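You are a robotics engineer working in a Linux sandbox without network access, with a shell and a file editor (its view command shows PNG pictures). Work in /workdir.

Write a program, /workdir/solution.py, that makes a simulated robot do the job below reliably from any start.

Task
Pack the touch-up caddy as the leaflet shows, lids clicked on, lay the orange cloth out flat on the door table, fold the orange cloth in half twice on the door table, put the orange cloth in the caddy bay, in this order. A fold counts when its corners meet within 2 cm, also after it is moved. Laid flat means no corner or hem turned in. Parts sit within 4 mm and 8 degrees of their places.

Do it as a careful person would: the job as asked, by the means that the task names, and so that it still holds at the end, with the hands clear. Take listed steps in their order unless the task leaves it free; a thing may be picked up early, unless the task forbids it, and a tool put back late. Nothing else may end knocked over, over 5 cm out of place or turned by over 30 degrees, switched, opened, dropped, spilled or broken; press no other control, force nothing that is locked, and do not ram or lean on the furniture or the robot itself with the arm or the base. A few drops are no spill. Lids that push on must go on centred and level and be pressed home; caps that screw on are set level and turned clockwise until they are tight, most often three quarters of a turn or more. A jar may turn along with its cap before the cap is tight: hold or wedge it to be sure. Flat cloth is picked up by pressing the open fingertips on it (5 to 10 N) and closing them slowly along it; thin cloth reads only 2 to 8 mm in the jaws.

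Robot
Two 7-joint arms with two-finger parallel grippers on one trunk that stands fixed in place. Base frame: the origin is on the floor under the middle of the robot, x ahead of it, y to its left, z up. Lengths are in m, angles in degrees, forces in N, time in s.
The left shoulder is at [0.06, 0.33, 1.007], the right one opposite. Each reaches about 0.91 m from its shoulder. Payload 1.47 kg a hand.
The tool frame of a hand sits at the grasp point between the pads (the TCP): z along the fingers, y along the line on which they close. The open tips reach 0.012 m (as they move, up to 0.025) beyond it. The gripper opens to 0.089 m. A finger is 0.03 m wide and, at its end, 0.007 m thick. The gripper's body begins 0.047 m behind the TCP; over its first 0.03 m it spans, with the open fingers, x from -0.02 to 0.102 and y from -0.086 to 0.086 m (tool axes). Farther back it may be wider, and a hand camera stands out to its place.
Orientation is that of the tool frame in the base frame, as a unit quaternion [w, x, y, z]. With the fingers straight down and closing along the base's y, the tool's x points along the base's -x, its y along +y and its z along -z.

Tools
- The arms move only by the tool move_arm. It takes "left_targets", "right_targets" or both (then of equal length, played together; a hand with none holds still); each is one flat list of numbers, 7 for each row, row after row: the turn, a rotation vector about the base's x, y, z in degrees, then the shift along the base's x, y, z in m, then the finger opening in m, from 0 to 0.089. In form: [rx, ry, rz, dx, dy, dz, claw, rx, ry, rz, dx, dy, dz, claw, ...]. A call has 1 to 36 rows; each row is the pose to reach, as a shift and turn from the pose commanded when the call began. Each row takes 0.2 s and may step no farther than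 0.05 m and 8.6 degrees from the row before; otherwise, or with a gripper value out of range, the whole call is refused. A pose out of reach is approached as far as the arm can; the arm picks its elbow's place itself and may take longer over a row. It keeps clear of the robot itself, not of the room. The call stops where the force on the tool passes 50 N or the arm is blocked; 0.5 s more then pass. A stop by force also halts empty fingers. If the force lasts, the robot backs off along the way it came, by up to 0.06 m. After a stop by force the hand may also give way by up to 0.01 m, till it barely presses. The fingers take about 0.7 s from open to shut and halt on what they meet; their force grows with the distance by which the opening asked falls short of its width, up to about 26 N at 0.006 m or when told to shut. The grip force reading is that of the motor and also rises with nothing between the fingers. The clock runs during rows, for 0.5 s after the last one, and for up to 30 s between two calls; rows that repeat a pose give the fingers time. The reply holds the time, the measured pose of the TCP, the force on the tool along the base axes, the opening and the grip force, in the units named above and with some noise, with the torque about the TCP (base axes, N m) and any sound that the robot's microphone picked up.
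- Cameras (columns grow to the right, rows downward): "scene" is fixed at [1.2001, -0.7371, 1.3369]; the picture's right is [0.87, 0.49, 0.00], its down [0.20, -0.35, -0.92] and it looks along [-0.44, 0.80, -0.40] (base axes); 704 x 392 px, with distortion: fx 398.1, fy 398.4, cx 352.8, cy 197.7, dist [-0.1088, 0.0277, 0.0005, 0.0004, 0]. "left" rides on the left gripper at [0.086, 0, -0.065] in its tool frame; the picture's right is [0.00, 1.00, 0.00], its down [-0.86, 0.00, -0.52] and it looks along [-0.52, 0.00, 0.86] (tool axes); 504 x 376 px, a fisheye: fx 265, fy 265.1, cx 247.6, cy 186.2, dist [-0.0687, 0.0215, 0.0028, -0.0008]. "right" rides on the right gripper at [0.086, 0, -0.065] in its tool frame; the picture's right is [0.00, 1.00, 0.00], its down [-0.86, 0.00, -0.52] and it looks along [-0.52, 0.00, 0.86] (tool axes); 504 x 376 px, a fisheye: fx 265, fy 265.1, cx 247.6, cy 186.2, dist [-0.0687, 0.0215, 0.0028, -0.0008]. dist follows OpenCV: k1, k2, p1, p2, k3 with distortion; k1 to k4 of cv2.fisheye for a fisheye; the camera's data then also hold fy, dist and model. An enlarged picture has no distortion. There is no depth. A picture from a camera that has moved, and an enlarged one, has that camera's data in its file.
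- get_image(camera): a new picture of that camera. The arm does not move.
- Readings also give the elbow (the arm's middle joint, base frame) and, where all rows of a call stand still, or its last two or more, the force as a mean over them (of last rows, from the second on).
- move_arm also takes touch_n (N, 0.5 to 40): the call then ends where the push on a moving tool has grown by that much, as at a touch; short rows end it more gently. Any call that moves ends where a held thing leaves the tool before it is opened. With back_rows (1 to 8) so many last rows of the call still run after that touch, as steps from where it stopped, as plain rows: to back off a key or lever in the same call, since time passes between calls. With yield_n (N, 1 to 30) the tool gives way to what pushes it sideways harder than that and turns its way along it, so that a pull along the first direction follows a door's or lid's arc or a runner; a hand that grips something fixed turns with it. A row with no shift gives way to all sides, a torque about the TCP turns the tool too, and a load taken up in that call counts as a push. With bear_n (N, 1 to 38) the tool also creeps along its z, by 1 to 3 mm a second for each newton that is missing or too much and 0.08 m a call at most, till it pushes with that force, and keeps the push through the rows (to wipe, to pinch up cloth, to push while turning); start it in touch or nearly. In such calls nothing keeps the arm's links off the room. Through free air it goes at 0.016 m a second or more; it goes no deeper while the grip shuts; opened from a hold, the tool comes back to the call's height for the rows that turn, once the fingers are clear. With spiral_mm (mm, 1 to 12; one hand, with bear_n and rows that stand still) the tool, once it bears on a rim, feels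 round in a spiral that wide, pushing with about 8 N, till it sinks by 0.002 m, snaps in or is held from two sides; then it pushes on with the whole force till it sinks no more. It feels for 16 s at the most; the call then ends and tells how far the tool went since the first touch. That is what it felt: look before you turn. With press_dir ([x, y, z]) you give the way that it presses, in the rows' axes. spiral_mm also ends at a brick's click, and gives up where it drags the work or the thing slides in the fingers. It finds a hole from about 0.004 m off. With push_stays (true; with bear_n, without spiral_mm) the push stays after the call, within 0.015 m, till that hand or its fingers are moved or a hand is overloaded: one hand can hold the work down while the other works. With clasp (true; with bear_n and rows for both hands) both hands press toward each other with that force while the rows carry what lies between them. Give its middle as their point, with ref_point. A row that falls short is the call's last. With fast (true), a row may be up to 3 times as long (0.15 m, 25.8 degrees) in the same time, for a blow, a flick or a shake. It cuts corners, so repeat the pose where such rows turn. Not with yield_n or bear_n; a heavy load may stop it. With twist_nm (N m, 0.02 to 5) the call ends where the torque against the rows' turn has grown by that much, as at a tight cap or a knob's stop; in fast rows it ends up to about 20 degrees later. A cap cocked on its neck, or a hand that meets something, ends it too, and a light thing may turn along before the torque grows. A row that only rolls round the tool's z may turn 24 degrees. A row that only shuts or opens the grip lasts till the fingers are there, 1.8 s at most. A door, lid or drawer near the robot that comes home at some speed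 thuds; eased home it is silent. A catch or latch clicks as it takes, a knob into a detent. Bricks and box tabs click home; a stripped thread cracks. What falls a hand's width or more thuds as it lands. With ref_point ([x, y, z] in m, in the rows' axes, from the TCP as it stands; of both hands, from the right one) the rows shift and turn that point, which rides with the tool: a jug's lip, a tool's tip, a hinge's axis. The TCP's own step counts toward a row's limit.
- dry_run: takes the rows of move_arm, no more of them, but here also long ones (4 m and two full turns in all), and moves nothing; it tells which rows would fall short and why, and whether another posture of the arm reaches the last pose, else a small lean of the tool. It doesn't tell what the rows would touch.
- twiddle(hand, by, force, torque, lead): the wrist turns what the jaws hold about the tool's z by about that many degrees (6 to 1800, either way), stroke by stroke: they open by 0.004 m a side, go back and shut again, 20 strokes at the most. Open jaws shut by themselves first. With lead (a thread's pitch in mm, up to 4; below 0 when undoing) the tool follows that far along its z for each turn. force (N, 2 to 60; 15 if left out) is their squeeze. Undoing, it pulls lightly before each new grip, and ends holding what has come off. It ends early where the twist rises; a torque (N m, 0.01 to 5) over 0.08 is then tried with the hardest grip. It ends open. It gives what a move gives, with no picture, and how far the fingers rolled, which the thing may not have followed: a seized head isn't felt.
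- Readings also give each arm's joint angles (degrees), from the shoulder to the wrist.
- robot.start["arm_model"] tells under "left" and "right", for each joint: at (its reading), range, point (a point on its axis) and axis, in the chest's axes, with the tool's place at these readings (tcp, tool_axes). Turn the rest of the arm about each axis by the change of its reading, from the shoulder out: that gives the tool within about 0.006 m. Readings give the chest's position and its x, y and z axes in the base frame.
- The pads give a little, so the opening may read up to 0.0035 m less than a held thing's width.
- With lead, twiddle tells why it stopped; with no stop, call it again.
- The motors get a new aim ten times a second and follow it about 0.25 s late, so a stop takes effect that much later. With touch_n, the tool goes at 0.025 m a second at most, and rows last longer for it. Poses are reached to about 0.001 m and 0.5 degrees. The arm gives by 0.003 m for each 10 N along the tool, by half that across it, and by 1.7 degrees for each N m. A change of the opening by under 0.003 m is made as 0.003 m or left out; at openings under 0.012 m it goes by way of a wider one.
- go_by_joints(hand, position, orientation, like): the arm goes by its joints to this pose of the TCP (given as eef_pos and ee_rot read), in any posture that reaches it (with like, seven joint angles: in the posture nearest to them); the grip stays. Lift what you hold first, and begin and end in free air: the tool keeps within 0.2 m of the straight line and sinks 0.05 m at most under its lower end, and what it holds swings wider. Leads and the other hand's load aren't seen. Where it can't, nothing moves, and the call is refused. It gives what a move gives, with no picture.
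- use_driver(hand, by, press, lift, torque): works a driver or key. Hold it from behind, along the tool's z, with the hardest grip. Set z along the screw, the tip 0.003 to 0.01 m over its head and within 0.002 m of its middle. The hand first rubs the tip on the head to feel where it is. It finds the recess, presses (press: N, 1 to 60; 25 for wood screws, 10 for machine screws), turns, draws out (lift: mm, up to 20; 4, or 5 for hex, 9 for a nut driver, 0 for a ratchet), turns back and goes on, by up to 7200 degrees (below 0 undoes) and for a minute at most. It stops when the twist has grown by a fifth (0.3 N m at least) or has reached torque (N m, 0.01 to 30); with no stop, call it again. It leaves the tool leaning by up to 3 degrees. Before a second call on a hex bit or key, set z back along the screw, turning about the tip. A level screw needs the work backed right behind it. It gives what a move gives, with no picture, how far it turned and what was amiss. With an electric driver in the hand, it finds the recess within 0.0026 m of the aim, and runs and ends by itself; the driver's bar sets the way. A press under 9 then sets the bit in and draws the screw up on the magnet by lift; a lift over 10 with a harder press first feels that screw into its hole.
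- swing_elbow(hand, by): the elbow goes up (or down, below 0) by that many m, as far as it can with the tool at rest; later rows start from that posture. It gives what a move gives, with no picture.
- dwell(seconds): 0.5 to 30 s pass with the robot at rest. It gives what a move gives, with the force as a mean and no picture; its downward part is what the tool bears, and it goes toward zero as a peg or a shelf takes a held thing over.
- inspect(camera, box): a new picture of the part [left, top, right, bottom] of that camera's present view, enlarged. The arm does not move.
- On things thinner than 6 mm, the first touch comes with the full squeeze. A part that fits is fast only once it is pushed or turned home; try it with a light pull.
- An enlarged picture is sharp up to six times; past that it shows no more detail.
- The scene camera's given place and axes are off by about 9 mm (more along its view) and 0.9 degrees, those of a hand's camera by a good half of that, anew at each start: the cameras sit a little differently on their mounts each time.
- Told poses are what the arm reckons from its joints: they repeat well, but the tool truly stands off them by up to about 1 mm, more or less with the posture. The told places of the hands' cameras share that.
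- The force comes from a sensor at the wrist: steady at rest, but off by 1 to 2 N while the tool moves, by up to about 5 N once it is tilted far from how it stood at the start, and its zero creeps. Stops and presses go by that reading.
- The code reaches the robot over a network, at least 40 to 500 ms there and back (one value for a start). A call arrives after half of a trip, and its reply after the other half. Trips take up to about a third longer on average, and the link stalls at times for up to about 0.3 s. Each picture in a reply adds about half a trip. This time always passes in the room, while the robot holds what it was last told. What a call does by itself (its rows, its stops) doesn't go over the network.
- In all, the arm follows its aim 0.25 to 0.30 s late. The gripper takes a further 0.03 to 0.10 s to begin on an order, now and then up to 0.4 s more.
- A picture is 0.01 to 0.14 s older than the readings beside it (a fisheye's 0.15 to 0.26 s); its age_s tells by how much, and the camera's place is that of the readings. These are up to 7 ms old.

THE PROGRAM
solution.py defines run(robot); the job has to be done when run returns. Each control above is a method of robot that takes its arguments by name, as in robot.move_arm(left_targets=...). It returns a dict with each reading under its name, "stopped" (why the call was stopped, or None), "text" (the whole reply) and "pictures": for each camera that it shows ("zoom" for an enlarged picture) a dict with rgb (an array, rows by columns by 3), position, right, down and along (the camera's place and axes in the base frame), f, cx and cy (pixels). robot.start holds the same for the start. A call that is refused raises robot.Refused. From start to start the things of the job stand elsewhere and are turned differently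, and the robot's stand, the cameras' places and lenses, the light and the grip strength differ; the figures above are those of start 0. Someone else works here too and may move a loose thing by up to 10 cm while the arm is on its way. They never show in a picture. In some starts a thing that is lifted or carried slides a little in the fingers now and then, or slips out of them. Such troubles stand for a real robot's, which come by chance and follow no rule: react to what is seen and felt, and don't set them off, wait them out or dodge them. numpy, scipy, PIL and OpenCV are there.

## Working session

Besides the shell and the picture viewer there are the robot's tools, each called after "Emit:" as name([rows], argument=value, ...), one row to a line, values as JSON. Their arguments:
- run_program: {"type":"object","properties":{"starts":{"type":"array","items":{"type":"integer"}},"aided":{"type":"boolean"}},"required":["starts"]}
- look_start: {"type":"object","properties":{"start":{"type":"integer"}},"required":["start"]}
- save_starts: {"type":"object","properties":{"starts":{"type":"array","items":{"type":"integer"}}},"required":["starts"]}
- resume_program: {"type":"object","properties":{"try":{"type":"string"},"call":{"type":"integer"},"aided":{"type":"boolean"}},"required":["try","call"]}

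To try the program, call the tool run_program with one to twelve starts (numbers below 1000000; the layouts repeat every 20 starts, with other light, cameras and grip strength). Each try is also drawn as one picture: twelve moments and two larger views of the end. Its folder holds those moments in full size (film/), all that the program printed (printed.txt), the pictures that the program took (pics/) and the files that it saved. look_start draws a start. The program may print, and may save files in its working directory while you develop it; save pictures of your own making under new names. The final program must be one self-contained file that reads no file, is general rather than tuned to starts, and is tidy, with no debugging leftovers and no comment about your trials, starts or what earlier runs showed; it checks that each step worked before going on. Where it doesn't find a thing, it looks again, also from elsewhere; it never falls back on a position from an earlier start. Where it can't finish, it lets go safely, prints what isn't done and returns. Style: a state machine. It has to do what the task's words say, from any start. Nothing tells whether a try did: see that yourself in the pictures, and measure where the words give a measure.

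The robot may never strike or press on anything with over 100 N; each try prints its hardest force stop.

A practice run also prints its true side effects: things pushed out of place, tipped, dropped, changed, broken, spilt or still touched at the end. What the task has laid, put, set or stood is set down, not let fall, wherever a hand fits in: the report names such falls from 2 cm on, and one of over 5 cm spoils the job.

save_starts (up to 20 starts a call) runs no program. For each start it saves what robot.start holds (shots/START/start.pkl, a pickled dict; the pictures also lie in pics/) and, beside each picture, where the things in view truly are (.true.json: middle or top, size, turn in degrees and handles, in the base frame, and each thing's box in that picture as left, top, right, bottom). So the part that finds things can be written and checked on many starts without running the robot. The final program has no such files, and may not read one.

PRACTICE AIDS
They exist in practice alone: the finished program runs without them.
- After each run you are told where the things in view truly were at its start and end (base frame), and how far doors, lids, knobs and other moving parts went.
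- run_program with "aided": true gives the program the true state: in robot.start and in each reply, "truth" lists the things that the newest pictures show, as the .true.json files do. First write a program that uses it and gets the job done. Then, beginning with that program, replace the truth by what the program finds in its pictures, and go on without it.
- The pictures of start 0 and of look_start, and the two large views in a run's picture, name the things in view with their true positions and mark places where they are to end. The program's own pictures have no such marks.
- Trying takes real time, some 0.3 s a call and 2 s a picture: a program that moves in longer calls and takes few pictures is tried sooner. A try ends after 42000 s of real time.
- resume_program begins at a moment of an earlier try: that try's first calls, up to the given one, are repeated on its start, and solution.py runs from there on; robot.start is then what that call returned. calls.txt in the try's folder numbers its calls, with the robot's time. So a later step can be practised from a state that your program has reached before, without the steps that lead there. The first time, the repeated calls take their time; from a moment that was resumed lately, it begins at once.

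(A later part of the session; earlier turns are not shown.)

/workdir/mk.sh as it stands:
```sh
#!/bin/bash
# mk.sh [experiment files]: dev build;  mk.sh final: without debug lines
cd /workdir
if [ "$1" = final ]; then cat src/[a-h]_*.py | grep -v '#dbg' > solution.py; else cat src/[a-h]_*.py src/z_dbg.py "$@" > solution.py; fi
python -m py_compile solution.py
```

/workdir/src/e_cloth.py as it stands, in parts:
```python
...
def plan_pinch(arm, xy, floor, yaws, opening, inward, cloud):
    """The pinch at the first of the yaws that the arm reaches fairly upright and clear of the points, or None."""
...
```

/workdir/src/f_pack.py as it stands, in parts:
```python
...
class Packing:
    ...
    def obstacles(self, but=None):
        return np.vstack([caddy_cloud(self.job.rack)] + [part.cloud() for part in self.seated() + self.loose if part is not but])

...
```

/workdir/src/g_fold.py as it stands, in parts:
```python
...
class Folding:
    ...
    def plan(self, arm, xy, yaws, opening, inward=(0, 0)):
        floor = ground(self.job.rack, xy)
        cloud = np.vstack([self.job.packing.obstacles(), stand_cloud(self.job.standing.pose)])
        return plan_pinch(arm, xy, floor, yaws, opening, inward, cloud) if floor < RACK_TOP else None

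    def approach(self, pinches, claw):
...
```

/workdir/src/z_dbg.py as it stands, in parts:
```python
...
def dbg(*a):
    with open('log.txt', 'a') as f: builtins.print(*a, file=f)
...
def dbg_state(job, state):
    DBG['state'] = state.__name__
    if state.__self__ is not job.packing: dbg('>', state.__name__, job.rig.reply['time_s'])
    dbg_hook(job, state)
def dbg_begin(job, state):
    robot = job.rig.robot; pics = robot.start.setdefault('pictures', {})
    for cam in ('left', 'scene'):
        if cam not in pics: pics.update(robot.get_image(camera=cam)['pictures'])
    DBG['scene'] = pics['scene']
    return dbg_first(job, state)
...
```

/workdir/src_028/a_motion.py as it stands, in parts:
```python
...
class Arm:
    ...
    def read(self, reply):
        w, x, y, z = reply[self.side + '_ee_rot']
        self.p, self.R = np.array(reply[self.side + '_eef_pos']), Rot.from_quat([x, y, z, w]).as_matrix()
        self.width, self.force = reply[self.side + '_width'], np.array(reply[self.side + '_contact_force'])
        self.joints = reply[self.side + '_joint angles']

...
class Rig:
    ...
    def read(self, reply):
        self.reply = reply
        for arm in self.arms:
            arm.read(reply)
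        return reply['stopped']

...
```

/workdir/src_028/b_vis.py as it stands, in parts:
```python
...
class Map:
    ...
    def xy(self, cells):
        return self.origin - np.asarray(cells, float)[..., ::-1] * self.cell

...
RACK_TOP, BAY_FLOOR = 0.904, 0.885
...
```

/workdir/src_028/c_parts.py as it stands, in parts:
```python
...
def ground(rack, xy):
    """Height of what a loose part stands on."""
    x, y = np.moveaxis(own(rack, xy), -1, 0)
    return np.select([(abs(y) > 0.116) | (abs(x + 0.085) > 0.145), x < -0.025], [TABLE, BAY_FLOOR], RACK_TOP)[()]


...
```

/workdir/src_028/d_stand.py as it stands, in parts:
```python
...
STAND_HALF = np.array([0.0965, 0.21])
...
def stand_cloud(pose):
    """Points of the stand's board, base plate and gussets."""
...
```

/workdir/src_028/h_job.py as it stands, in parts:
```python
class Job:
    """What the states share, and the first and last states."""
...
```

```bash
cd /workdir; cat runs/029_start43/log.txt | cut -c1-260; grep -A40 -m1 fold1 runs/029_start43/joints.txt | cut -c1-230
```

```text
> get_ready 0.0
rack [ 0.655  0.681 -0.046] [ 0.002  0.006  0.003  0.    -0.002  0.003] 1.0055999999999998
> note_place 24.8
stand [0.472 0.073 0.   ] 0.72 ([0.47, 0.07, 1.013], 90.0)
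> find_heap 28.8
SEE 0 find_heap None t 31.2 share 0.317 sides [183. 161. 237. 141.] gaps [ 9. 30.  3. 26.] 0.32 d [102. 136. 138.  89. 236. 233.] z [1. 2. 7. 1.]
> park 31.2
> check 31.2
stand [0.474 0.073 0.   ] 0.72 ([0.47, 0.07, 1.013], 90.0)
> slide 34.0
gusset 0.0028
> check 52.8
stand [0.92  0.088 0.   ] 0.9 None
  elbow left [2.8, -14.0, 25.9, 89.1, -6.0, 80.7, 29.0]
  -> [20.8, -12.5, 11.9, 88.9, -11.0, 81.3, 32.4]
pinch None [([0.567, 0.248], 93, 0, 0.0), ([0.582, -0.032], 93, 0, 0.0)]
SHOT 1 up 0.0 0.0 [[0.759, 0.375, 0.881], [0.823, 0.455, 0.882], [0.754, 0.511, 0.887], [0.638, 0.309, 0.881]]
folded 0.0 0.0
check_first_fold
edge [0.374 0.149] [0.374 0.149] 0.030041144994062685
scoop None 0.0 [ 0.1 -0.3 -0.6]
SHOT 2 scooped 0.0 0.0888 [[0.759, 0.375, 0.881], [0.823, 0.455, 0.882], [0.754, 0.511, 0.887], [0.638, 0.309, 0.881]]
SHOT 3 drawn 0.0 0.0888 [[0.759, 0.375, 0.881], [0.823, 0.455, 0.882], [0.754, 0.511, 0.887], [0.638, 0.309, 0.881]]
far end [0.503 0.152] [0. 0.] [[0.759, 0.375, 0.881], [0.823, 0.455, 0.882], [0.754, 0.511, 0.887], [0.638, 0.309, 0.881]]
folded 0.0
SHOT 5 over 0.0 0.0888 [[0.759, 0.375, 0.881], [0.823, 0.455, 0.882], [0.754, 0.511, 0.887], [0.638, 0.309, 0.881]]
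check_second_fold
pinch None [([0.545, 0.148], 84, 0, 0.0), ([0.516, -0.132], 84, 0, 0.0025)]
SHOT 6 up 0.0 0.0025 [[0.759, 0.375, 0.881], [0.823, 0.455, 0.882], [0.754, 0.511, 0.887], [0.638, 0.309, 0.881]]
folded 0.0 0.0025
check_first_fold
edge [0.373 0.162] [0.373 0.162] 0.02900006211155909
scoop None 0.0064 [-1.1 -0.7  1. ]
SHOT 7 scooped 0.0064 0.0888 [[0.759, 0.375, 0.881], [0.823, 0.455, 0.882], [0.754, 0.511, 0.887], [0.638, 0.309, 0.881]]
SHOT 8 drawn 0.0064 0.0888 [[0.759, 0.375, 0.881], [0.823, 0.455, 0.882], [0.754, 0.511, 0.887], [0.638, 0.309, 0.881]]
far end [0.502 0.155] [0. 0.] [[0.759, 0.375, 0.881], [0.823, 0.455, 0.882], [0.754, 0.511, 0.887], [0.638, 0.309, 0.881]]
folded 0.0059
SHOT 10 over 0.0059 0.0888 [[0.759, 0.375, 0.881], [0.823, 0.455, 0.882], [0.754, 0.511, 0.887], [0.638, 0.309, 0.881]]
check_second_fold
60.9 fold1 ('l', array([0.567, 0.248, 0.932]), [6, 10, 3, 110, -1, 60, 103]) ('r', array([ 0.583, -0.032,  0.932]), [52, 30, -29, 86, 15, 68, -72]) 
67.7 fold1 ('l', array([0.567, 0.247, 0.935]), [6, 10, 3, 110, -1, 60, 103]) ('r', array([ 0.582, -0.033,  0.935]), [53, 30, -30, 86, 16, 68, -73]) 
73.5 fold1 ('l', array([0.642, 0.361, 1.064]), [-1, 27, 6, 66, -17, 93, 19]) ('r', array([0.371, 0.29 , 1.064]), [71, 45, -28, 42, 32, 87, 38]) 
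77.3 fold1 ('l', array([0.638, 0.086, 0.911]), [31, 56, 8, 45, -35, 100, 37]) ('r', array([0.358, 0.086, 0.911]), [84, 0, -34, 135, 55, 26, 4]) 
79.1 fold1 ('l', array([0.635, 0.047, 0.972]), [34, 53, 8, 41, -35, 101, 40]) ('r', array([0.358, 0.045, 0.971]), [79, -15, -33, 140, 33, 31, 20]) 
81.7 fold1 ('l', array([0.471, 0.116, 1.264]), [23, -13, 10, 90, -12, 82, 32]) ('r', array([ 0.42 , -0.292,  1.17 ]), [40, -47, -18, 130, -27, 69, 28]) 
85.9 fold2 ('l', array([0.344, 0.148, 0.935]), [12, -25, 20, 145, 10, 59, 115]) 
91.0 fold2 ('l', array([0.36 , 0.149, 0.91 ]), [11, -41, 34, 171, -6, 18, 138]) 
93.9 fold2 ('l', array([0.267, 0.146, 1.019]), [26, -54, 18, 151, 6, 69, 127]) 
97.1 fold2 ('l', array([0.43 , 0.15 , 0.995]), [17, -12, 9, 125, 2, 67, 116]) 
99.9 fold2 ('l', array([0.487, 0.152, 0.913]), [12, 29, 6, 87, 9, 97, 110]) 
101.8 fold2 ('l', array([0.527, 0.153, 0.973]), [12, 37, 5, 65, 8, 111, 111]) 
105.5 fold2 ('l', array([0.471, 0.107, 1.265]), [21, -12, 12, 89, -12, 82, 33]) ('r', array([ 0.42 , -0.292,  1.17 ]), [40, -47, -18, 130, -27, 69, 28]) 
109.0 fold1 ('l', array([0.545, 0.148, 0.932]), [12, 11, 9, 110, -2, 59, 106]) ('r', array([ 0.516, -0.133,  0.932]), [74, 12, -54, 114, 11, 60, -69]) 
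116.2 fold1 ('l', array([0.545, 0.149, 0.934]), [12, 11, 9, 109, -2, 60, 106]) ('r', array([ 0.515, -0.132,  0.934]), [73, 10, -52, 114, 9, 59, -67]) 
122.3 fold1 ('l', array([0.642, 0.361, 1.064]), [-2, 27, 7, 66, -17, 92, 19]) ('r', array([0.372, 0.29 , 1.064]), [76, 48, -43, 42, 43, 90, 35]) 
126.3 fold1 ('l', array([0.639, 0.087, 0.911]), [32, 57, 6, 44, -34, 101, 36]) ('r', array([0.358, 0.085, 0.911]), [103, 0, -52, 135, 55, 26, 4]) 
128.8 fold1 ('l', array([0.636, 0.048, 0.972]), [36, 54, 6, 38, -34, 102, 39]) ('r', array([0.358, 0.046, 0.971]), [92, -17, -45, 140, 25, 29, 25]) 
131.4 fold1 ('l', array([0.471, 0.115, 1.264]), [21, -13, 11, 90, -11, 81, 32]) ('r', array([ 0.42 , -0.293,  1.171]), [48, -49, -22, 129, -32, 72, 32]) 
135.5 fold2 ('l', array([0.343, 0.162, 0.934]), [11, -27, 19, 147, 10, 59, 113]) 
140.8 fold2 ('l', array([0.359, 0.161, 0.911]), [14, -42, 28, 172, -11, 18, 139]) 
143.6 fold2 ('l', array([0.266, 0.168, 1.02 ]), [31, -57, 11, 154, 1, 70, 128]) 
146.8 fold2 ('l', array([0.43 , 0.159, 0.996]), [25, -13, -1, 126, 0, 67, 112]) 
149.6 fold2 ('l', array([0.488, 0.155, 0.915]), [20, 30, -3, 85, 10, 99, 99]) 
151.4 fold2 ('l', array([0.527, 0.153, 0.972]), [18, 38, -3, 62, 10, 114, 100]) 
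```

View /workdir/runs/029_start43/film.png

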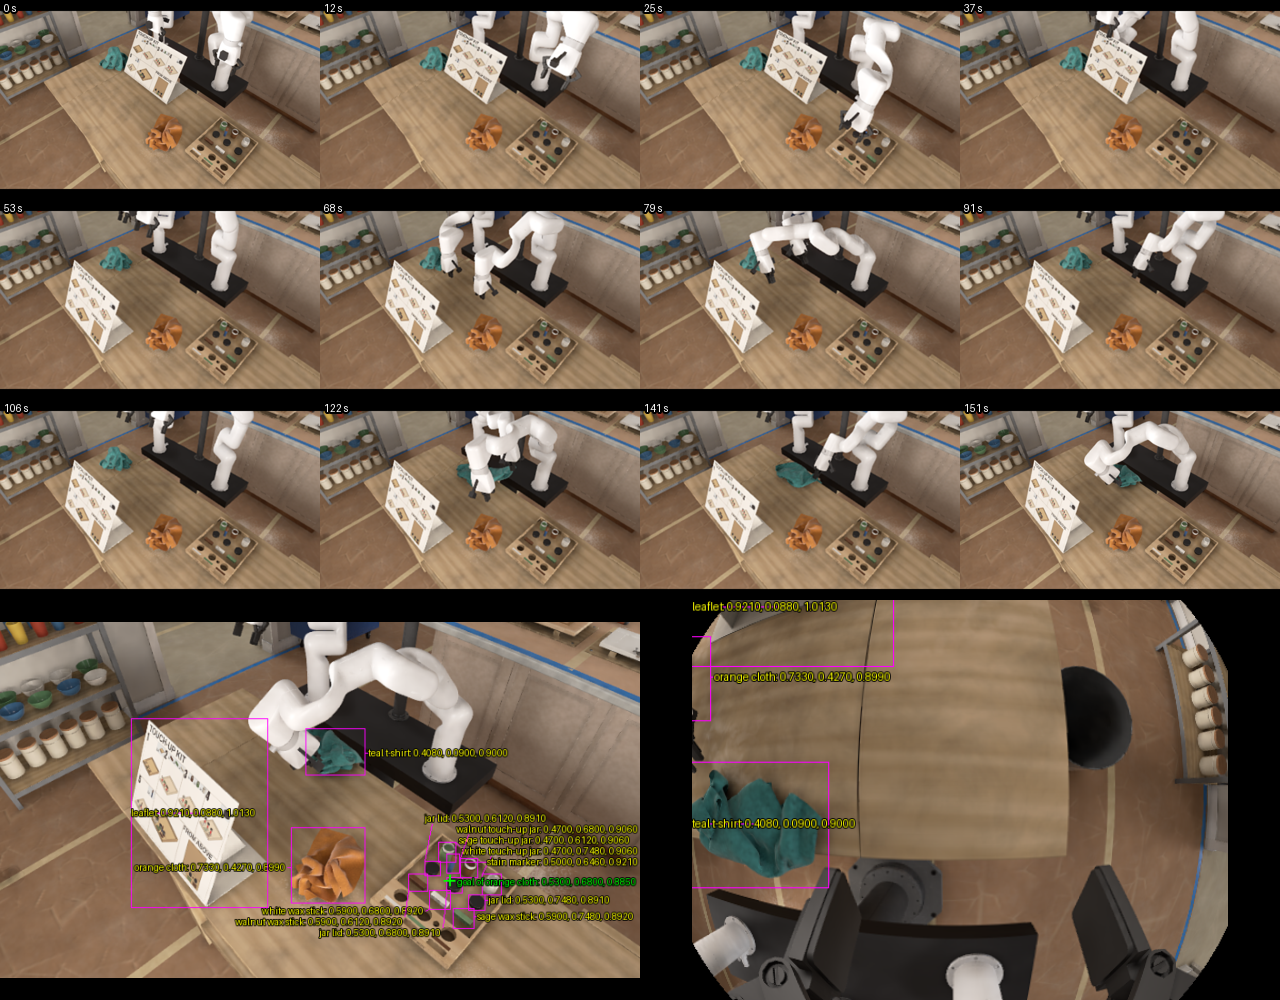

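```bash
cd /workdir; python - <<'E'
p='src/g_fold.py'; s=open(p).read()
s=s.replace("""        floor = ground(self.job.rack, xy)
        cloud = np.vstack([self.job.packing.obstacles(), stand_cloud(self.job.standing.pose)])
        return plan_pinch(arm, xy, floor, yaws, opening, inward, cloud) if floor < RACK_TOP else None
""","""        \"\"\"A pinch, or None; there is none on the rack, nor past the stand's end, where other things lie.\"\"\"
        floor, standing = ground(self.job.rack, xy), self.job.standing
        if floor >= RACK_TOP or xy[1] < standing.home[1] - STAND_HALF[1] + 0.015:
            return None
        return plan_pinch(arm, xy, floor, yaws, opening, inward, np.vstack([self.job.packing.obstacles(), stand_cloud(standing.pose)]))
""")
open(p,'w').write(s)
E
cat > dev/x11.py <<'E'
import traceback, time
def run(robot):
    t0 = time.time(); job = Job(robot); state = dbg_begin(job, job.get_ready); F = job.folding; errors = 0; real = None
    while state:
        try:
            dbg_state(job, state); name = state.__name__
            if name == 'check_rack': state = job.standing.note_place; continue
            if name == 'bring_back':
                dbg('STOWED', time.time() - t0); state = F.look_at_cloth; F.lays = F.square_lays = 0
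                if time.time() - t0 > 55 * 60: break
                continue
            if name in ('lay_anew', 'lay_from_both_hands') and time.time() - t0 > 80 * 60: break
            if name == 'stow': real, job.rack = job.rack, np.array([0.68, 0.27, 0.0])
            if name == 'look_at_cloth' and real is not None: job.rack = real
            state = state()
        except Exception as e:
            dbg('ERROR', traceback.format_exc()[-900:]); errors += 1
            if errors > 2: break
            state = F.look_at_cloth
    dbg('END', job.rig.reply['time_s'], time.time() - t0)
E
./mk.sh dev/x11.py
```

```text
(no output)
```

Emit:
run_program(starts=[21,22,23,25,26,29,30,32,35,37,39,40], aided=true)

```text
start 21: the program ran to its end; ended at 451 s after 195 calls; force stops 0; side effects: none; picture: runs/030_start21/film.png
truly, at the start (base frame, m): white touch-up jar middle [0.47, 0.748, 0.906], turned 90.0 degrees; white wax stick middle [0.59, 0.68, 0.892], turned 90.0 degrees; sage touch-up jar middle [0.47, 0.612, 0.906], turned 90.0 degrees; sage wax stick middle [0.62, 0.719, 0.892], turned -92.0 degrees; walnut touch-up jar middle [0.47, 0.68, 0.906], turned 90.0 degrees; walnut wax stick middle [0.59, 0.612, 0.892], turned 90.0 degrees; stain marker middle [0.5, 0.646, 0.921], turned 90.0 degrees; jar lid middle [0.53, 0.612, 0.891], turned 90.0 degrees; jar lid middle [0.53, 0.68, 0.891], turned 90.0 degrees; jar lid middle [0.53, 0.748, 0.891], turned 90.0 degrees; orange cloth middle [0.627, 0.358, 0.899], its own corners [[0.664, 0.319, 0.881], [0.696, 0.412, 0.881], [0.625, 0.419, 0.924], [0.555, 0.289, 0.892]], 20% lying open; door table top [0.7, 0.5, 0.88], turned 90.0 degrees; caddy bay top [0.53, 0.68, 0.885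], turned 90.0 degrees; leaflet middle [0.534, 0.081, 1.013], turned 87.0 degrees
truly, at the end (base frame, m): white touch-up jar middle [0.47, 0.748, 0.906], turned 90.0 degrees; white wax stick middle [0.59, 0.68, 0.892], turned 90.0 degrees; sage touch-up jar middle [0.47, 0.612, 0.906], turned 90.0 degrees; sage wax stick middle [0.62, 0.719, 0.892], turned -92.0 degrees; walnut touch-up jar middle [0.47, 0.68, 0.906], turned 90.0 degrees; walnut wax stick middle [0.59, 0.612, 0.892], turned 90.0 degrees; stain marker middle [0.5, 0.646, 0.921], turned 90.0 degrees; jar lid middle [0.53, 0.612, 0.891], turned 90.0 degrees; jar lid middle [0.53, 0.68, 0.891], turned 90.0 degrees; jar lid middle [0.53, 0.748, 0.891], turned 90.0 degrees; orange cloth middle [0.66, 0.093, 0.883], its own corners [[0.589, -0.061, 0.881], [0.616, 0.213, 0.881], [0.583, 0.246, 0.881], [0.592, -0.051, 0.898]], 49% lying open; door table top [0.7, 0.5, 0.88], turned 90.0 degrees; caddy bay top [0.53, 0.68, 0.885], turned 90.0 degrees; teal t-shirt middle [0.556, -0.252, 0.918], its own corners (two of the hem, then the upper outer ends) [[0.637, -0.264, 0.882], [0.548, -0.279, 0.881], [0.537, -0.152, 0.881], [0.61, -0.327, 0.882]], the middle of its top edge [0.468, -0.192, 0.882], 16% lying open

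start 22: the program ran to its end; ended at 420 s after 171 calls; force stops 0; side effects: none; picture: runs/030_start22/film.png
truly, at the start (base frame, m): white touch-up jar middle [0.47, 0.698, 0.906], turned 90.0 degrees; white wax stick middle [0.59, 0.63, 0.892], turned 90.0 degrees; sage touch-up jar middle [0.47, 0.562, 0.906], turned 90.0 degrees; sage wax stick middle [0.603, 0.72, 0.892], turned 160.0 degrees; walnut touch-up jar middle [0.47, 0.63, 0.906], turned 90.0 degrees; walnut wax stick middle [0.59, 0.562, 0.892], turned 90.0 degrees; stain marker middle [0.5, 0.596, 0.921], turned 90.0 degrees; jar lid middle [0.53, 0.562, 0.891], turned 90.0 degrees; jar lid middle [0.53, 0.63, 0.891], turned 90.0 degrees; jar lid middle [0.53, 0.698, 0.891], turned 90.0 degrees; orange cloth middle [0.69, 0.305, 0.901], its own corners [[0.71, 0.289, 0.881], [0.776, 0.337, 0.884], [0.714, 0.381, 0.911], [0.618, 0.218, 0.892]], 26% lying open; door table top [0.7, 0.45, 0.88], turned 90.0 degrees; caddy bay top [0.53, 0.63, 0.885], turned 90.0 degrees; leaflet middle [0.51, 0.028, 1.013], turned 86.0 degrees; touch-up caddy middle [0.57, 0.63, 0.892], turned 90.0 degrees; teal t-shirt middle [0.556, -0.302, 0.918], its own corners (two of the hem, then the upper outer ends) [[0.637, -0.314, 0.882], [0.548, -0.329, 0.881], [0.537, -0.202, 0.881], [0.61, -0.377, 0.882]], the middle of its top edge [0.468, -0.242, 0.882], 16% lying open
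truly, at the end (base frame, m): white touch-up jar middle [0.47, 0.698, 0.906], turned 90.0 degrees; white wax stick middle [0.59, 0.63, 0.892], turned 90.0 degrees; sage touch-up jar middle [0.47, 0.562, 0.906], turned 90.0 degrees; sage wax stick middle [0.603, 0.72, 0.892], turned 160.0 degrees; walnut touch-up jar middle [0.47, 0.63, 0.906], turned 90.0 degrees; walnut wax stick middle [0.59, 0.562, 0.892], turned 90.0 degrees; stain marker middle [0.5, 0.596, 0.921], turned 90.0 degrees; jar lid middle [0.53, 0.562, 0.891], turned 90.0 degrees; jar lid middle [0.53, 0.63, 0.891], turned 90.0 degrees; jar lid middle [0.53, 0.698, 0.891], turned 90.0 degrees; orange cloth middle [0.626, 0.007, 0.886], its own corners [[0.73, 0.162, 0.881], [0.727, -0.074, 0.891], [0.436, -0.063, 0.888], [0.664, -0.02, 0.881]], 39% lying open; door table top [0.7, 0.45, 0.88], turned 90.0 degrees; caddy bay top [0.53, 0.63, 0.885], turned 90.0 degrees; teal t-shirt middle [0.556, -0.302, 0.918], its own corners (two of the hem, then the upper outer ends) [[0.637, -0.314, 0.882], [0.548, -0.329, 0.881], [0.537, -0.202, 0.881], [0.61, -0.377, 0.882]], the middle of its top edge [0.468, -0.242, 0.882], 16% lying open

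start 23: the program ran to its end; ended at 445 s after 171 calls; force stops 0; side effects: none; picture: runs/030_start23/film.png
truly, at the start (base frame, m): white touch-up jar middle [0.47, 0.748, 0.906], turned 90.0 degrees; white wax stick middle [0.59, 0.68, 0.892], turned 90.0 degrees; sage touch-up jar middle [0.47, 0.612, 0.906], turned 90.0 degrees; sage wax stick middle [0.59, 0.748, 0.892], turned 90.0 degrees; walnut touch-up jar middle [0.47, 0.68, 0.906], turned 90.0 degrees; walnut wax stick middle [0.59, 0.612, 0.892], turned 90.0 degrees; stain marker middle [0.5, 0.646, 0.921], turned 90.0 degrees; jar lid middle [0.53, 0.612, 0.891], turned 90.0 degrees; jar lid middle [0.53, 0.68, 0.891], turned 90.0 degrees; jar lid middle [0.53, 0.748, 0.891], turned 90.0 degrees; orange cloth middle [0.733, 0.427, 0.899], its own corners [[0.759, 0.375, 0.881], [0.823, 0.455, 0.882], [0.754, 0.511, 0.887], [0.638, 0.309, 0.881]], 32% lying open; door table top [0.7, 0.5, 0.88], turned 90.0 degrees; caddy bay top [0.53, 0.68, 0.885], turned 90.0 degrees; leaflet middle [0.47, 0.07, 1.013], turned 90.0 degrees; teal t-shirt middle [0.556, -0.252, 0.918], its own corners (two of the hem, then the upper outer ends) [[0.637, -0.264, 0.882], [0.548, -0.279, 0.881], [0.537, -0.152, 0.881], [0.61, -0.327, 0.882]], the middle of its top edge [0.468, -0.192, 0.882], 16% lying open
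truly, at the end (base frame, m): white touch-up jar middle [0.47, 0.748, 0.906], turned 90.0 degrees; white wax stick middle [0.59, 0.68, 0.892], turned 90.0 degrees; sage touch-up jar middle [0.47, 0.612, 0.906], turned 90.0 degrees; sage wax stick middle [0.59, 0.748, 0.892], turned 90.0 degrees; walnut touch-up jar middle [0.47, 0.68, 0.906], turned 90.0 degrees; walnut wax stick middle [0.59, 0.612, 0.892], turned 90.0 degrees; stain marker middle [0.5, 0.646, 0.921], turned 90.0 degrees; jar lid middle [0.53, 0.612, 0.891], turned 90.0 degrees; jar lid middle [0.53, 0.68, 0.891], turned 90.0 degrees; jar lid middle [0.53, 0.748, 0.891], turned 90.0 degrees; orange cloth middle [0.564, 0.159, 0.889], its own corners [[0.541, -0.04, 0.881], [0.58, 0.134, 0.882], [0.553, 0.308, 0.881], [0.566, 0.167, 0.88]], 39% lying open; door table top [0.7, 0.5, 0.88], turned 90.0 degrees; caddy bay top [0.53, 0.68, 0.885], turned 90.0 degrees; teal t-shirt middle [0.556, -0.252, 0.918], its own corners (two of the hem, then the upper outer ends) [[0.637, -0.264, 0.882], [0.548, -0.279, 0.881], [0.537, -0.152, 0.881], [0.61, -0.327, 0.882]], the middle of its top edge [0.468, -0.192, 0.882], 16% lying open

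start 25: the program ran to its end; ended at 458 s after 204 calls; force stops 0; side effects: none; picture: runs/030_start25/film.png
truly, at the start (base frame, m): white touch-up jar middle [0.47, 0.748, 0.906], turned 90.0 degrees; white wax stick middle [0.59, 0.68, 0.892], turned 90.0 degrees; sage touch-up jar middle [0.47, 0.612, 0.906], turned 90.0 degrees; sage wax stick middle [0.648, 0.807, 0.887], turned 5.0 degrees; walnut touch-up jar middle [0.47, 0.68, 0.906], turned 90.0 degrees; walnut wax stick middle [0.59, 0.612, 0.892], turned 90.0 degrees; stain marker middle [0.5, 0.646, 0.921], turned 90.0 degrees; jar lid middle [0.53, 0.612, 0.891], turned 90.0 degrees; jar lid middle [0.53, 0.68, 0.891], turned 90.0 degrees; jar lid middle [0.53, 0.748, 0.891], turned 90.0 degrees; orange cloth middle [0.67, 0.346, 0.903], its own corners [[0.698, 0.319, 0.881], [0.75, 0.395, 0.888], [0.689, 0.402, 0.91], [0.567, 0.249, 0.912]], 27% lying open; door table top [0.7, 0.5, 0.88], turned 90.0 degrees; caddy bay top [0.53, 0.68, 0.885], turned 90.0 degrees; leaflet middle [0.492, 0.083, 1.013], turned 92.0 degrees; teal t-shirt middle [0.556, -0.252, 0.918], its own corners (two of the hem, then the upper outer ends) [[0.637, -0.264, 0.882], [0.548, -0.279, 0.881], [0.537, -0.152, 0.881], [0.61, -0.327, 0.882]], the middle of its top edge [0.468, -0.192, 0.882], 16% lying open; touch-up caddy middle [0.57, 0.68, 0.892], turned 90.0 degrees
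truly, at the end (base frame, m): white touch-up jar middle [0.47, 0.748, 0.906], turned 90.0 degrees; white wax stick middle [0.59, 0.68, 0.892], turned 90.0 degrees; sage touch-up jar middle [0.47, 0.612, 0.906], turned 90.0 degrees; sage wax stick middle [0.648, 0.807, 0.887], turned 5.0 degrees; walnut touch-up jar middle [0.47, 0.68, 0.906], turned 90.0 degrees; walnut wax stick middle [0.59, 0.612, 0.892], turned 90.0 degrees; stain marker middle [0.5, 0.646, 0.921], turned 90.0 degrees; jar lid middle [0.53, 0.612, 0.891], turned 90.0 degrees; jar lid middle [0.53, 0.68, 0.891], turned 90.0 degrees; jar lid middle [0.53, 0.748, 0.891], turned 90.0 degrees; orange cloth middle [0.619, 0.138, 0.884], its own corners [[0.626, 0.334, 0.881], [0.591, 0.106, 0.888], [0.665, -0.087, 0.884], [0.464, 0.135, 0.881]], 54% lying open; door table top [0.7, 0.5, 0.88], turned 90.0 degrees; caddy bay top [0.53, 0.68, 0.885], turned 90.0 degrees; teal t-shirt middle [0.556, -0.252, 0.918], its own corners (two of the hem, then the upper outer ends) [[0.637, -0.264, 0.882], [0.548, -0.279, 0.881], [0.537, -0.152, 0.881], [0.61, -0.327, 0.882]], the middle of its top edge [0.468, -0.192, 0.882], 16% lying open

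start 26: the program ran to its end; ended at 463 s after 167 calls; force stops 0; side effects: none; picture: runs/030_start26/film.png
truly, at the start (base frame, m): white touch-up jar middle [0.47, 0.748, 0.906], turned 90.0 degrees; white wax stick middle [0.59, 0.68, 0.892], turned 90.0 degrees; sage touch-up jar middle [0.47, 0.612, 0.906], turned 90.0 degrees; sage wax stick middle [0.596, 0.738, 0.892], turned 16.0 degrees; walnut touch-up jar middle [0.47, 0.68, 0.906], turned 90.0 degrees; walnut wax stick middle [0.59, 0.612, 0.892], turned 90.0 degrees; stain marker middle [0.5, 0.646, 0.921], turned 90.0 degrees; jar lid middle [0.53, 0.612, 0.891], turned 90.0 degrees; jar lid middle [0.53, 0.68, 0.891], turned 90.0 degrees; jar lid middle [0.53, 0.748, 0.891], turned 90.0 degrees; orange cloth middle [0.634, 0.336, 0.903], its own corners [[0.667, 0.315, 0.881], [0.719, 0.392, 0.886], [0.654, 0.389, 0.92], [0.568, 0.207, 0.922]], 23% lying open; door table top [0.7, 0.5, 0.88], turned 90.0 degrees; caddy bay top [0.53, 0.68, 0.885], turned 90.0 degrees; leaflet middle [0.498, 0.08, 1.013], turned 93.0 degrees; teal t-shirt middle [0.556, -0.252, 0.918], its own corners (two of the hem, then the upper outer ends) [[0.637, -0.264, 0.882], [0.548, -0.279, 0.881], [0.537, -0.152, 0.881], [0.61, -0.327, 0.882]], the middle of its top edge [0.468, -0.192, 0.882], 16% lying open
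truly, at the end (base frame, m): white touch-up jar middle [0.47, 0.748, 0.906], turned 90.0 degrees; white wax stick middle [0.59, 0.68, 0.892], turned 90.0 degrees; sage touch-up jar middle [0.47, 0.612, 0.906], turned 90.0 degrees; sage wax stick middle [0.596, 0.738, 0.892], turned 16.0 degrees; walnut touch-up jar middle [0.47, 0.68, 0.906], turned 90.0 degrees; walnut wax stick middle [0.59, 0.612, 0.892], turned 90.0 degrees; stain marker middle [0.5, 0.646, 0.921], turned 90.0 degrees; jar lid middle [0.53, 0.612, 0.891], turned 90.0 degrees; jar lid middle [0.53, 0.68, 0.891], turned 90.0 degrees; jar lid middle [0.53, 0.748, 0.891], turned 90.0 degrees; orange cloth middle [0.498, 0.164, 0.88], its own corners [[0.656, 0.234, 0.881], [0.36, 0.238, 0.853], [0.349, 0.24, 0.856], [0.653, 0.237, 0.881]], 50% lying open; door table top [0.7, 0.5, 0.88], turned 90.0 degrees; caddy bay top [0.53, 0.68, 0.885], turned 90.0 degrees; teal t-shirt middle [0.556, -0.252, 0.918], its own corners (two of the hem, then the upper outer ends) [[0.637, -0.264, 0.882], [0.548, -0.279, 0.881], [0.537, -0.152, 0.881], [0.61, -0.327, 0.882]], the middle of its top edge [0.468, -0.192, 0.882], 16% lying open

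start 29: the program ran to its end; ended at 483 s after 209 calls; force stops 0; side effects: none; picture: runs/030_start29/film.png
truly, at the start (base frame, m): white touch-up jar middle [0.47, 0.648, 0.906], turned 90.0 degrees; white wax stick middle [0.59, 0.58, 0.892], turned 90.0 degrees; sage touch-up jar middle [0.47, 0.512, 0.906], turned 90.0 degrees; sage wax stick middle [0.59, 0.648, 0.892], turned 90.0 degrees; walnut touch-up jar middle [0.47, 0.58, 0.906], turned 90.0 degrees; walnut wax stick middle [0.59, 0.512, 0.892], turned 90.0 degrees; stain marker middle [0.5, 0.546, 0.921], turned 90.0 degrees; jar lid middle [0.53, 0.512, 0.891], turned 90.0 degrees; jar lid middle [0.53, 0.58, 0.891], turned 90.0 degrees; jar lid middle [0.53, 0.648, 0.891], turned 90.0 degrees; orange cloth middle [0.695, 0.285, 0.899], its own corners [[0.718, 0.25, 0.881], [0.773, 0.331, 0.889], [0.709, 0.373, 0.901], [0.618, 0.168, 0.908]], 32% lying open; door table top [0.7, 0.4, 0.88], turned 90.0 degrees; caddy bay top [0.53, 0.58, 0.885], turned 90.0 degrees; leaflet middle [0.537, -0.015, 1.013], turned 92.0 degrees; touch-up caddy middle [0.57, 0.58, 0.892], turned 90.0 degrees
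truly, at the end (base frame, m): white touch-up jar middle [0.47, 0.648, 0.906], turned 90.0 degrees; white wax stick middle [0.59, 0.58, 0.892], turned 90.0 degrees; sage touch-up jar middle [0.47, 0.512, 0.906], turned 90.0 degrees; sage wax stick middle [0.59, 0.648, 0.892], turned 90.0 degrees; walnut touch-up jar middle [0.47, 0.58, 0.906], turned 90.0 degrees; walnut wax stick middle [0.59, 0.512, 0.892], turned 90.0 degrees; stain marker middle [0.5, 0.546, 0.921], turned 90.0 degrees; jar lid middle [0.53, 0.512, 0.891], turned 90.0 degrees; jar lid middle [0.53, 0.58, 0.891], turned 90.0 degrees; jar lid middle [0.53, 0.648, 0.891], turned 90.0 degrees; orange cloth middle [0.596, -0.024, 0.881], its own corners [[0.464, -0.196, 0.886], [0.758, -0.16, 0.881], [0.733, 0.149, 0.884], [0.42, 0.112, 0.881]], 97% lying open; door table top [0.7, 0.4, 0.88], turned 90.0 degrees; caddy bay top [0.53, 0.58, 0.885], turned 90.0 degrees; teal t-shirt middle [0.556, -0.352, 0.918], its own corners (two of the hem, then the upper outer ends) [[0.637, -0.364, 0.882], [0.548, -0.379, 0.881], [0.537, -0.252, 0.881], [0.61, -0.427, 0.882]], the middle of its top edge [0.468, -0.292, 0.882], 16% lying open

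start 30: the program ran to its end; ended at 490 s after 209 calls; force stops 0; side effects: none; picture: runs/030_start30/film.png
truly, at the start (base frame, m): white touch-up jar middle [0.47, 0.748, 0.906], turned 90.0 degrees; white wax stick middle [0.59, 0.68, 0.892], turned 90.0 degrees; sage touch-up jar middle [0.47, 0.612, 0.906], turned 90.0 degrees; sage wax stick middle [0.614, 0.751, 0.892], turned 78.0 degrees; walnut touch-up jar middle [0.47, 0.68, 0.906], turned 90.0 degrees; walnut wax stick middle [0.59, 0.612, 0.892], turned 90.0 degrees; stain marker middle [0.5, 0.646, 0.921], turned 90.0 degrees; jar lid middle [0.53, 0.612, 0.891], turned 90.0 degrees; jar lid middle [0.53, 0.68, 0.891], turned 90.0 degrees; jar lid middle [0.53, 0.748, 0.891], turned 90.0 degrees; orange cloth middle [0.749, 0.396, 0.901], its own corners [[0.771, 0.347, 0.881], [0.839, 0.421, 0.883], [0.783, 0.464, 0.916], [0.658, 0.288, 0.881]], 28% lying open; door table top [0.7, 0.5, 0.88], turned 90.0 degrees; caddy bay top [0.531, 0.68, 0.885], turned 90.0 degrees; leaflet middle [0.485, 0.072, 1.013], turned 89.0 degrees; touch-up caddy middle [0.57, 0.68, 0.892], turned 90.0 degrees; teal t-shirt middle [0.556, -0.252, 0.918], its own corners (two of the hem, then the upper outer ends) [[0.637, -0.264, 0.882], [0.548, -0.279, 0.881], [0.537, -0.152, 0.881], [0.61, -0.328, 0.882]], the middle of its top edge [0.468, -0.192, 0.882], 16% lying open
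truly, at the end (base frame, m): white touch-up jar middle [0.47, 0.748, 0.906], turned 90.0 degrees; white wax stick middle [0.59, 0.68, 0.892], turned 90.0 degrees; sage touch-up jar middle [0.47, 0.612, 0.906], turned 90.0 degrees; sage wax stick middle [0.614, 0.751, 0.892], turned 78.0 degrees; walnut touch-up jar middle [0.47, 0.68, 0.906], turned 90.0 degrees; walnut wax stick middle [0.59, 0.612, 0.892], turned 90.0 degrees; stain marker middle [0.5, 0.646, 0.921], turned 90.0 degrees; jar lid middle [0.53, 0.612, 0.891], turned 90.0 degrees; jar lid middle [0.53, 0.68, 0.891], turned 90.0 degrees; jar lid middle [0.53, 0.748, 0.891], turned 90.0 degrees; orange cloth middle [0.48, 0.15, 0.884], its own corners [[0.389, -0.061, 0.884], [0.379, 0.215, 0.885], [0.664, 0.274, 0.881], [0.382, 0.235, 0.888]], 48% lying open; door table top [0.7, 0.5, 0.88], turned 90.0 degrees; caddy bay top [0.531, 0.68, 0.885], turned 90.0 degrees; teal t-shirt middle [0.556, -0.252, 0.918], its own corners (two of the hem, then the upper outer ends) [[0.637, -0.264, 0.882], [0.548, -0.279, 0.881], [0.537, -0.152, 0.881], [0.61, -0.328, 0.882]], the middle of its top edge [0.468, -0.192, 0.882], 16% lying open

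start 32: the program ran to its end; ended at 429 s after 155 calls; force stops 0; side effects: none; picture: runs/030_start32/film.png
truly, at the start (base frame, m): white touch-up jar middle [0.47, 0.698, 0.906], turned 90.0 degrees; white wax stick middle [0.59, 0.63, 0.892], turned 90.0 degrees; sage touch-up jar middle [0.47, 0.562, 0.906], turned 90.0 degrees; sage wax stick middle [0.633, 0.76, 0.887], turned 171.0 degrees; walnut touch-up jar middle [0.47, 0.63, 0.906], turned 90.0 degrees; walnut wax stick middle [0.59, 0.562, 0.892], turned 90.0 degrees; stain marker middle [0.5, 0.596, 0.921], turned 90.0 degrees; jar lid middle [0.53, 0.562, 0.891], turned 90.0 degrees; jar lid middle [0.53, 0.63, 0.891], turned 90.0 degrees; jar lid middle [0.53, 0.698, 0.891], turned 90.0 degrees; orange cloth middle [0.669, 0.291, 0.901], its own corners [[0.701, 0.267, 0.881], [0.743, 0.343, 0.894], [0.68, 0.358, 0.923], [0.612, 0.194, 0.936]], 26% lying open; door table top [0.7, 0.45, 0.88], turned 90.0 degrees; caddy bay top [0.53, 0.63, 0.885], turned 90.0 degrees; leaflet middle [0.543, 0.024, 1.013], turned 89.0 degrees; touch-up caddy middle [0.57, 0.63, 0.892], turned 90.0 degrees; teal t-shirt middle [0.556, -0.302, 0.918], its own corners (two of the hem, then the upper outer ends) [[0.637, -0.314, 0.882], [0.548, -0.329, 0.881], [0.537, -0.202, 0.881], [0.61, -0.377, 0.882]], the middle of its top edge [0.468, -0.242, 0.882], 16% lying open
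truly, at the end (base frame, m): white touch-up jar middle [0.47, 0.698, 0.906], turned 90.0 degrees; white wax stick middle [0.59, 0.63, 0.892], turned 90.0 degrees; sage touch-up jar middle [0.47, 0.562, 0.906], turned 90.0 degrees; sage wax stick middle [0.633, 0.76, 0.887], turned 171.0 degrees; walnut touch-up jar middle [0.47, 0.63, 0.906], turned 90.0 degrees; walnut wax stick middle [0.59, 0.562, 0.892], turned 90.0 degrees; stain marker middle [0.5, 0.596, 0.921], turned 90.0 degrees; jar lid middle [0.53, 0.562, 0.891], turned 90.0 degrees; jar lid middle [0.53, 0.63, 0.891], turned 90.0 degrees; jar lid middle [0.53, 0.698, 0.891], turned 90.0 degrees; orange cloth middle [0.447, 0.046, 0.886], its own corners [[0.441, -0.092, 0.882], [0.413, 0.186, 0.897], [0.394, 0.222, 0.883], [0.574, 0.003, 0.887]], 45% lying open; door table top [0.7, 0.45, 0.88], turned 90.0 degrees; caddy bay top [0.53, 0.63, 0.885], turned 90.0 degrees; teal t-shirt middle [0.556, -0.302, 0.918], its own corners (two of the hem, then the upper outer ends) [[0.637, -0.314, 0.882], [0.548, -0.329, 0.881], [0.537, -0.202, 0.881], [0.61, -0.377, 0.882]], the middle of its top edge [0.468, -0.242, 0.882], 16% lying open

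start 35: the program ran to its end; ended at 415 s after 172 calls; force stops 0; side effects: none; picture: runs/030_start35/film.png
truly, at the start (base frame, m): white touch-up jar middle [0.47, 0.748, 0.906], turned 90.0 degrees; white wax stick middle [0.59, 0.68, 0.892], turned 90.0 degrees; sage touch-up jar middle [0.47, 0.612, 0.906], turned 90.0 degrees; sage wax stick middle [0.59, 0.748, 0.892], turned 90.0 degrees; walnut touch-up jar middle [0.47, 0.68, 0.906], turned 90.0 degrees; walnut wax stick middle [0.59, 0.612, 0.892], turned 90.0 degrees; stain marker middle [0.5, 0.646, 0.921], turned 90.0 degrees; jar lid middle [0.53, 0.612, 0.891], turned 90.0 degrees; jar lid middle [0.53, 0.68, 0.891], turned 90.0 degrees; jar lid middle [0.53, 0.748, 0.891], turned 90.0 degrees; orange cloth middle [0.618, 0.329, 0.905], its own corners [[0.654, 0.306, 0.881], [0.69, 0.396, 0.896], [0.63, 0.388, 0.926], [0.563, 0.203, 0.914]], 21% lying open; door table top [0.7, 0.5, 0.88], turned 90.0 degrees; caddy bay top [0.53, 0.68, 0.885], turned 90.0 degrees; leaflet middle [0.478, 0.086, 1.013], turned 88.0 degrees; touch-up caddy middle [0.57, 0.68, 0.892], turned 90.0 degrees; teal t-shirt middle [0.556, -0.252, 0.918], its own corners (two of the hem, then the upper outer ends) [[0.637, -0.264, 0.882], [0.548, -0.279, 0.881], [0.537, -0.152, 0.881], [0.61, -0.327, 0.882]], the middle of its top edge [0.468, -0.192, 0.882], 16% lying open
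truly, at the end (base frame, m): white touch-up jar middle [0.47, 0.748, 0.906], turned 90.0 degrees; white wax stick middle [0.59, 0.68, 0.892], turned 90.0 degrees; sage touch-up jar middle [0.47, 0.612, 0.906], turned 90.0 degrees; sage wax stick middle [0.59, 0.748, 0.892], turned 90.0 degrees; walnut touch-up jar middle [0.47, 0.68, 0.906], turned 90.0 degrees; walnut wax stick middle [0.59, 0.612, 0.892], turned 90.0 degrees; stain marker middle [0.5, 0.646, 0.921], turned 90.0 degrees; jar lid middle [0.53, 0.612, 0.891], turned 90.0 degrees; jar lid middle [0.53, 0.68, 0.891], turned 90.0 degrees; jar lid middle [0.53, 0.748, 0.891], turned 90.0 degrees; orange cloth middle [0.575, 0.168, 0.888], its own corners [[0.578, -0.046, 0.888], [0.66, 0.148, 0.882], [0.575, 0.385, 0.885], [0.654, 0.166, 0.882]], 31% lying open; door table top [0.7, 0.5, 0.88], turned 90.0 degrees; caddy bay top [0.53, 0.68, 0.885], turned 90.0 degrees; teal t-shirt middle [0.556, -0.252, 0.918], its own corners (two of the hem, then the upper outer ends) [[0.637, -0.264, 0.882], [0.548, -0.279, 0.881], [0.537, -0.152, 0.881], [0.61, -0.327, 0.882]], the middle of its top edge [0.468, -0.192, 0.882], 16% lying open

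start 37: the program ran to its end; ended at 433 s after 165 calls; force stops 0; side effects: none; picture: runs/030_start37/film.png
truly, at the start (base frame, m): white touch-up jar middle [0.47, 0.748, 0.906], turned 90.0 degrees; white wax stick middle [0.59, 0.68, 0.892], turned 90.0 degrees; sage touch-up jar middle [0.47, 0.612, 0.906], turned 90.0 degrees; sage wax stick middle [0.638, 0.819, 0.887], turned 172.0 degrees; walnut touch-up jar middle [0.47, 0.68, 0.906], turned 90.0 degrees; walnut wax stick middle [0.59, 0.612, 0.892], turned 90.0 degrees; stain marker middle [0.5, 0.646, 0.921], turned 90.0 degrees; jar lid middle [0.53, 0.612, 0.891], turned 90.0 degrees; jar lid middle [0.53, 0.68, 0.891], turned 90.0 degrees; jar lid middle [0.53, 0.748, 0.891], turned 90.0 degrees; orange cloth middle [0.726, 0.369, 0.9], its own corners [[0.737, 0.349, 0.881], [0.798, 0.414, 0.886], [0.731, 0.457, 0.881], [0.667, 0.252, 0.881]], 29% lying open; door table top [0.7, 0.5, 0.88], turned 90.0 degrees; caddy bay top [0.53, 0.68, 0.885], turned 90.0 degrees; leaflet middle [0.47, 0.07, 1.013], turned 90.0 degrees; teal t-shirt middle [0.556, -0.252, 0.918], its own corners (two of the hem, then the upper outer ends) [[0.637, -0.264, 0.882], [0.548, -0.279, 0.881], [0.537, -0.152, 0.881], [0.61, -0.327, 0.882]], the middle of its top edge [0.468, -0.192, 0.882], 16% lying open; touch-up caddy middle [0.57, 0.68, 0.892], turned 90.0 degrees
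truly, at the end (base frame, m): white touch-up jar middle [0.47, 0.748, 0.906], turned 90.0 degrees; white wax stick middle [0.59, 0.68, 0.892], turned 90.0 degrees; sage touch-up jar middle [0.47, 0.612, 0.906], turned 90.0 degrees; sage wax stick middle [0.638, 0.819, 0.887], turned 172.0 degrees; walnut touch-up jar middle [0.47, 0.68, 0.906], turned 90.0 degrees; walnut wax stick middle [0.59, 0.612, 0.892], turned 90.0 degrees; stain marker middle [0.5, 0.646, 0.921], turned 90.0 degrees; jar lid middle [0.53, 0.612, 0.891], turned 90.0 degrees; jar lid middle [0.53, 0.68, 0.891], turned 90.0 degrees; jar lid middle [0.53, 0.748, 0.891], turned 90.0 degrees; orange cloth middle [0.498, 0.123, 0.884], its own corners [[0.497, 0.148, 0.881], [0.464, -0.091, 0.888], [0.694, 0.107, 0.886], [0.462, 0.277, 0.883]], 71% lying open; door table top [0.7, 0.5, 0.88], turned 90.0 degrees; caddy bay top [0.53, 0.68, 0.885], turned 90.0 degrees; teal t-shirt middle [0.556, -0.252, 0.918], its own corners (two of the hem, then the upper outer ends) [[0.637, -0.264, 0.882], [0.548, -0.279, 0.881], [0.537, -0.152, 0.881], [0.61, -0.327, 0.882]], the middle of its top edge [0.468, -0.192, 0.882], 16% lying open

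start 39: the program ran to its end; ended at 478 s after 197 calls; force stops 0; side effects: none; picture: runs/030_start39/film.png
truly, at the start (base frame, m): white touch-up jar middle [0.47, 0.748, 0.906], turned 90.0 degrees; white wax stick middle [0.59, 0.68, 0.892], turned 90.0 degrees; sage touch-up jar middle [0.47, 0.612, 0.906], turned 90.0 degrees; sage wax stick middle [0.59, 0.748, 0.892], turned 90.0 degrees; walnut touch-up jar middle [0.47, 0.68, 0.906], turned 90.0 degrees; walnut wax stick middle [0.59, 0.612, 0.892], turned 90.0 degrees; stain marker middle [0.5, 0.646, 0.921], turned 90.0 degrees; jar lid middle [0.53, 0.612, 0.891], turned 90.0 degrees; jar lid middle [0.53, 0.68, 0.891], turned 90.0 degrees; jar lid middle [0.53, 0.748, 0.891], turned 90.0 degrees; orange cloth middle [0.726, 0.359, 0.901], its own corners [[0.748, 0.331, 0.881], [0.808, 0.395, 0.882], [0.738, 0.419, 0.932], [0.64, 0.24, 0.884]], 29% lying open; door table top [0.7, 0.5, 0.88], turned 90.0 degrees; caddy bay top [0.531, 0.68, 0.885], turned 90.0 degrees; leaflet middle [0.517, 0.083, 1.013], turned 86.0 degrees; teal t-shirt middle [0.556, -0.252, 0.918], its own corners (two of the hem, then the upper outer ends) [[0.637, -0.264, 0.882], [0.548, -0.279, 0.881], [0.537, -0.152, 0.881], [0.61, -0.328, 0.882]], the middle of its top edge [0.468, -0.192, 0.882], 16% lying open
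truly, at the end (base frame, m): white touch-up jar middle [0.47, 0.748, 0.906], turned 90.0 degrees; white wax stick middle [0.59, 0.68, 0.892], turned 90.0 degrees; sage touch-up jar middle [0.47, 0.612, 0.906], turned 90.0 degrees; sage wax stick middle [0.59, 0.748, 0.892], turned 90.0 degrees; walnut touch-up jar middle [0.47, 0.68, 0.906], turned 90.0 degrees; walnut wax stick middle [0.59, 0.612, 0.892], turned 90.0 degrees; stain marker middle [0.5, 0.646, 0.921], turned 90.0 degrees; jar lid middle [0.53, 0.612, 0.891], turned 90.0 degrees; jar lid middle [0.53, 0.68, 0.891], turned 90.0 degrees; jar lid middle [0.53, 0.748, 0.891], turned 90.0 degrees; orange cloth middle [0.536, 0.081, 0.881], its own corners [[0.379, 0.237, 0.881], [0.384, -0.077, 0.881], [0.694, -0.071, 0.881], [0.696, 0.237, 0.881]], 99% lying open; door table top [0.7, 0.5, 0.88], turned 90.0 degrees; caddy bay top [0.531, 0.68, 0.885], turned 90.0 degrees; teal t-shirt middle [0.556, -0.252, 0.918], its own corners (two of the hem, then the upper outer ends) [[0.637, -0.264, 0.882], [0.548, -0.279, 0.881], [0.537, -0.152, 0.881], [0.61, -0.328, 0.882]], the middle of its top edge [0.468, -0.192, 0.882], 16% lying open

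start 40: the program ran to its end; ended at 487 s after 202 calls; force stops 0; side effects: none; picture: runs/030_start40/film.png
truly, at the start (base frame, m): white touch-up jar middle [0.47, 0.748, 0.906], turned 90.0 degrees; white wax stick middle [0.59, 0.68, 0.892], turned 90.0 degrees; sage touch-up jar middle [0.47, 0.612, 0.906], turned 90.0 degrees; sage wax stick middle [0.59, 0.748, 0.892], turned 90.0 degrees; walnut touch-up jar middle [0.47, 0.68, 0.906], turned 90.0 degrees; walnut wax stick middle [0.59, 0.612, 0.892], turned 90.0 degrees; stain marker middle [0.5, 0.646, 0.921], turned 90.0 degrees; jar lid middle [0.53, 0.612, 0.891], turned 90.0 degrees; jar lid middle [0.53, 0.68, 0.891], turned 90.0 degrees; jar lid middle [0.53, 0.748, 0.891], turned 90.0 degrees; orange cloth middle [0.712, 0.401, 0.9], its own corners [[0.725, 0.372, 0.881], [0.796, 0.436, 0.882], [0.734, 0.47, 0.916], [0.613, 0.295, 0.881]], 27% lying open; door table top [0.7, 0.5, 0.88], turned 90.0 degrees; caddy bay top [0.53, 0.68, 0.885], turned 90.0 degrees; leaflet middle [0.491, 0.071, 1.013], turned 90.0 degrees; teal t-shirt middle [0.556, -0.252, 0.918], its own corners (two of the hem, then the upper outer ends) [[0.637, -0.264, 0.882], [0.548, -0.279, 0.881], [0.537, -0.152, 0.881], [0.61, -0.327, 0.882]], the middle of its top edge [0.468, -0.192, 0.882], 16% lying open
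truly, at the end (base frame, m): white touch-up jar middle [0.47, 0.748, 0.906], turned 90.0 degrees; white wax stick middle [0.59, 0.68, 0.892], turned 90.0 degrees; sage touch-up jar middle [0.47, 0.612, 0.906], turned 90.0 degrees; sage wax stick middle [0.59, 0.748, 0.892], turned 90.0 degrees; walnut touch-up jar middle [0.47, 0.68, 0.906], turned 90.0 degrees; walnut wax stick middle [0.59, 0.612, 0.892], turned 90.0 degrees; stain marker middle [0.5, 0.646, 0.921], turned 90.0 degrees; jar lid middle [0.53, 0.612, 0.891], turned 90.0 degrees; jar lid middle [0.53, 0.68, 0.891], turned 90.0 degrees; jar lid middle [0.53, 0.748, 0.891], turned 90.0 degrees; orange cloth middle [0.53, 0.083, 0.882], its own corners [[0.67, -0.082, 0.881], [0.695, 0.226, 0.882], [0.386, 0.245, 0.889], [0.421, -0.018, 0.881]], 94% lying open; door table top [0.7, 0.5, 0.88], turned 90.0 degrees; caddy bay top [0.53, 0.68, 0.885], turned 90.0 degrees; teal t-shirt middle [0.556, -0.252, 0.918], its own corners (two of the hem, then the upper outer ends) [[0.637, -0.264, 0.882], [0.548, -0.279, 0.881], [0.537, -0.152, 0.881], [0.61, -0.327, 0.882]], the middle of its top edge [0.468, -0.192, 0.882], 16% lying open
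```

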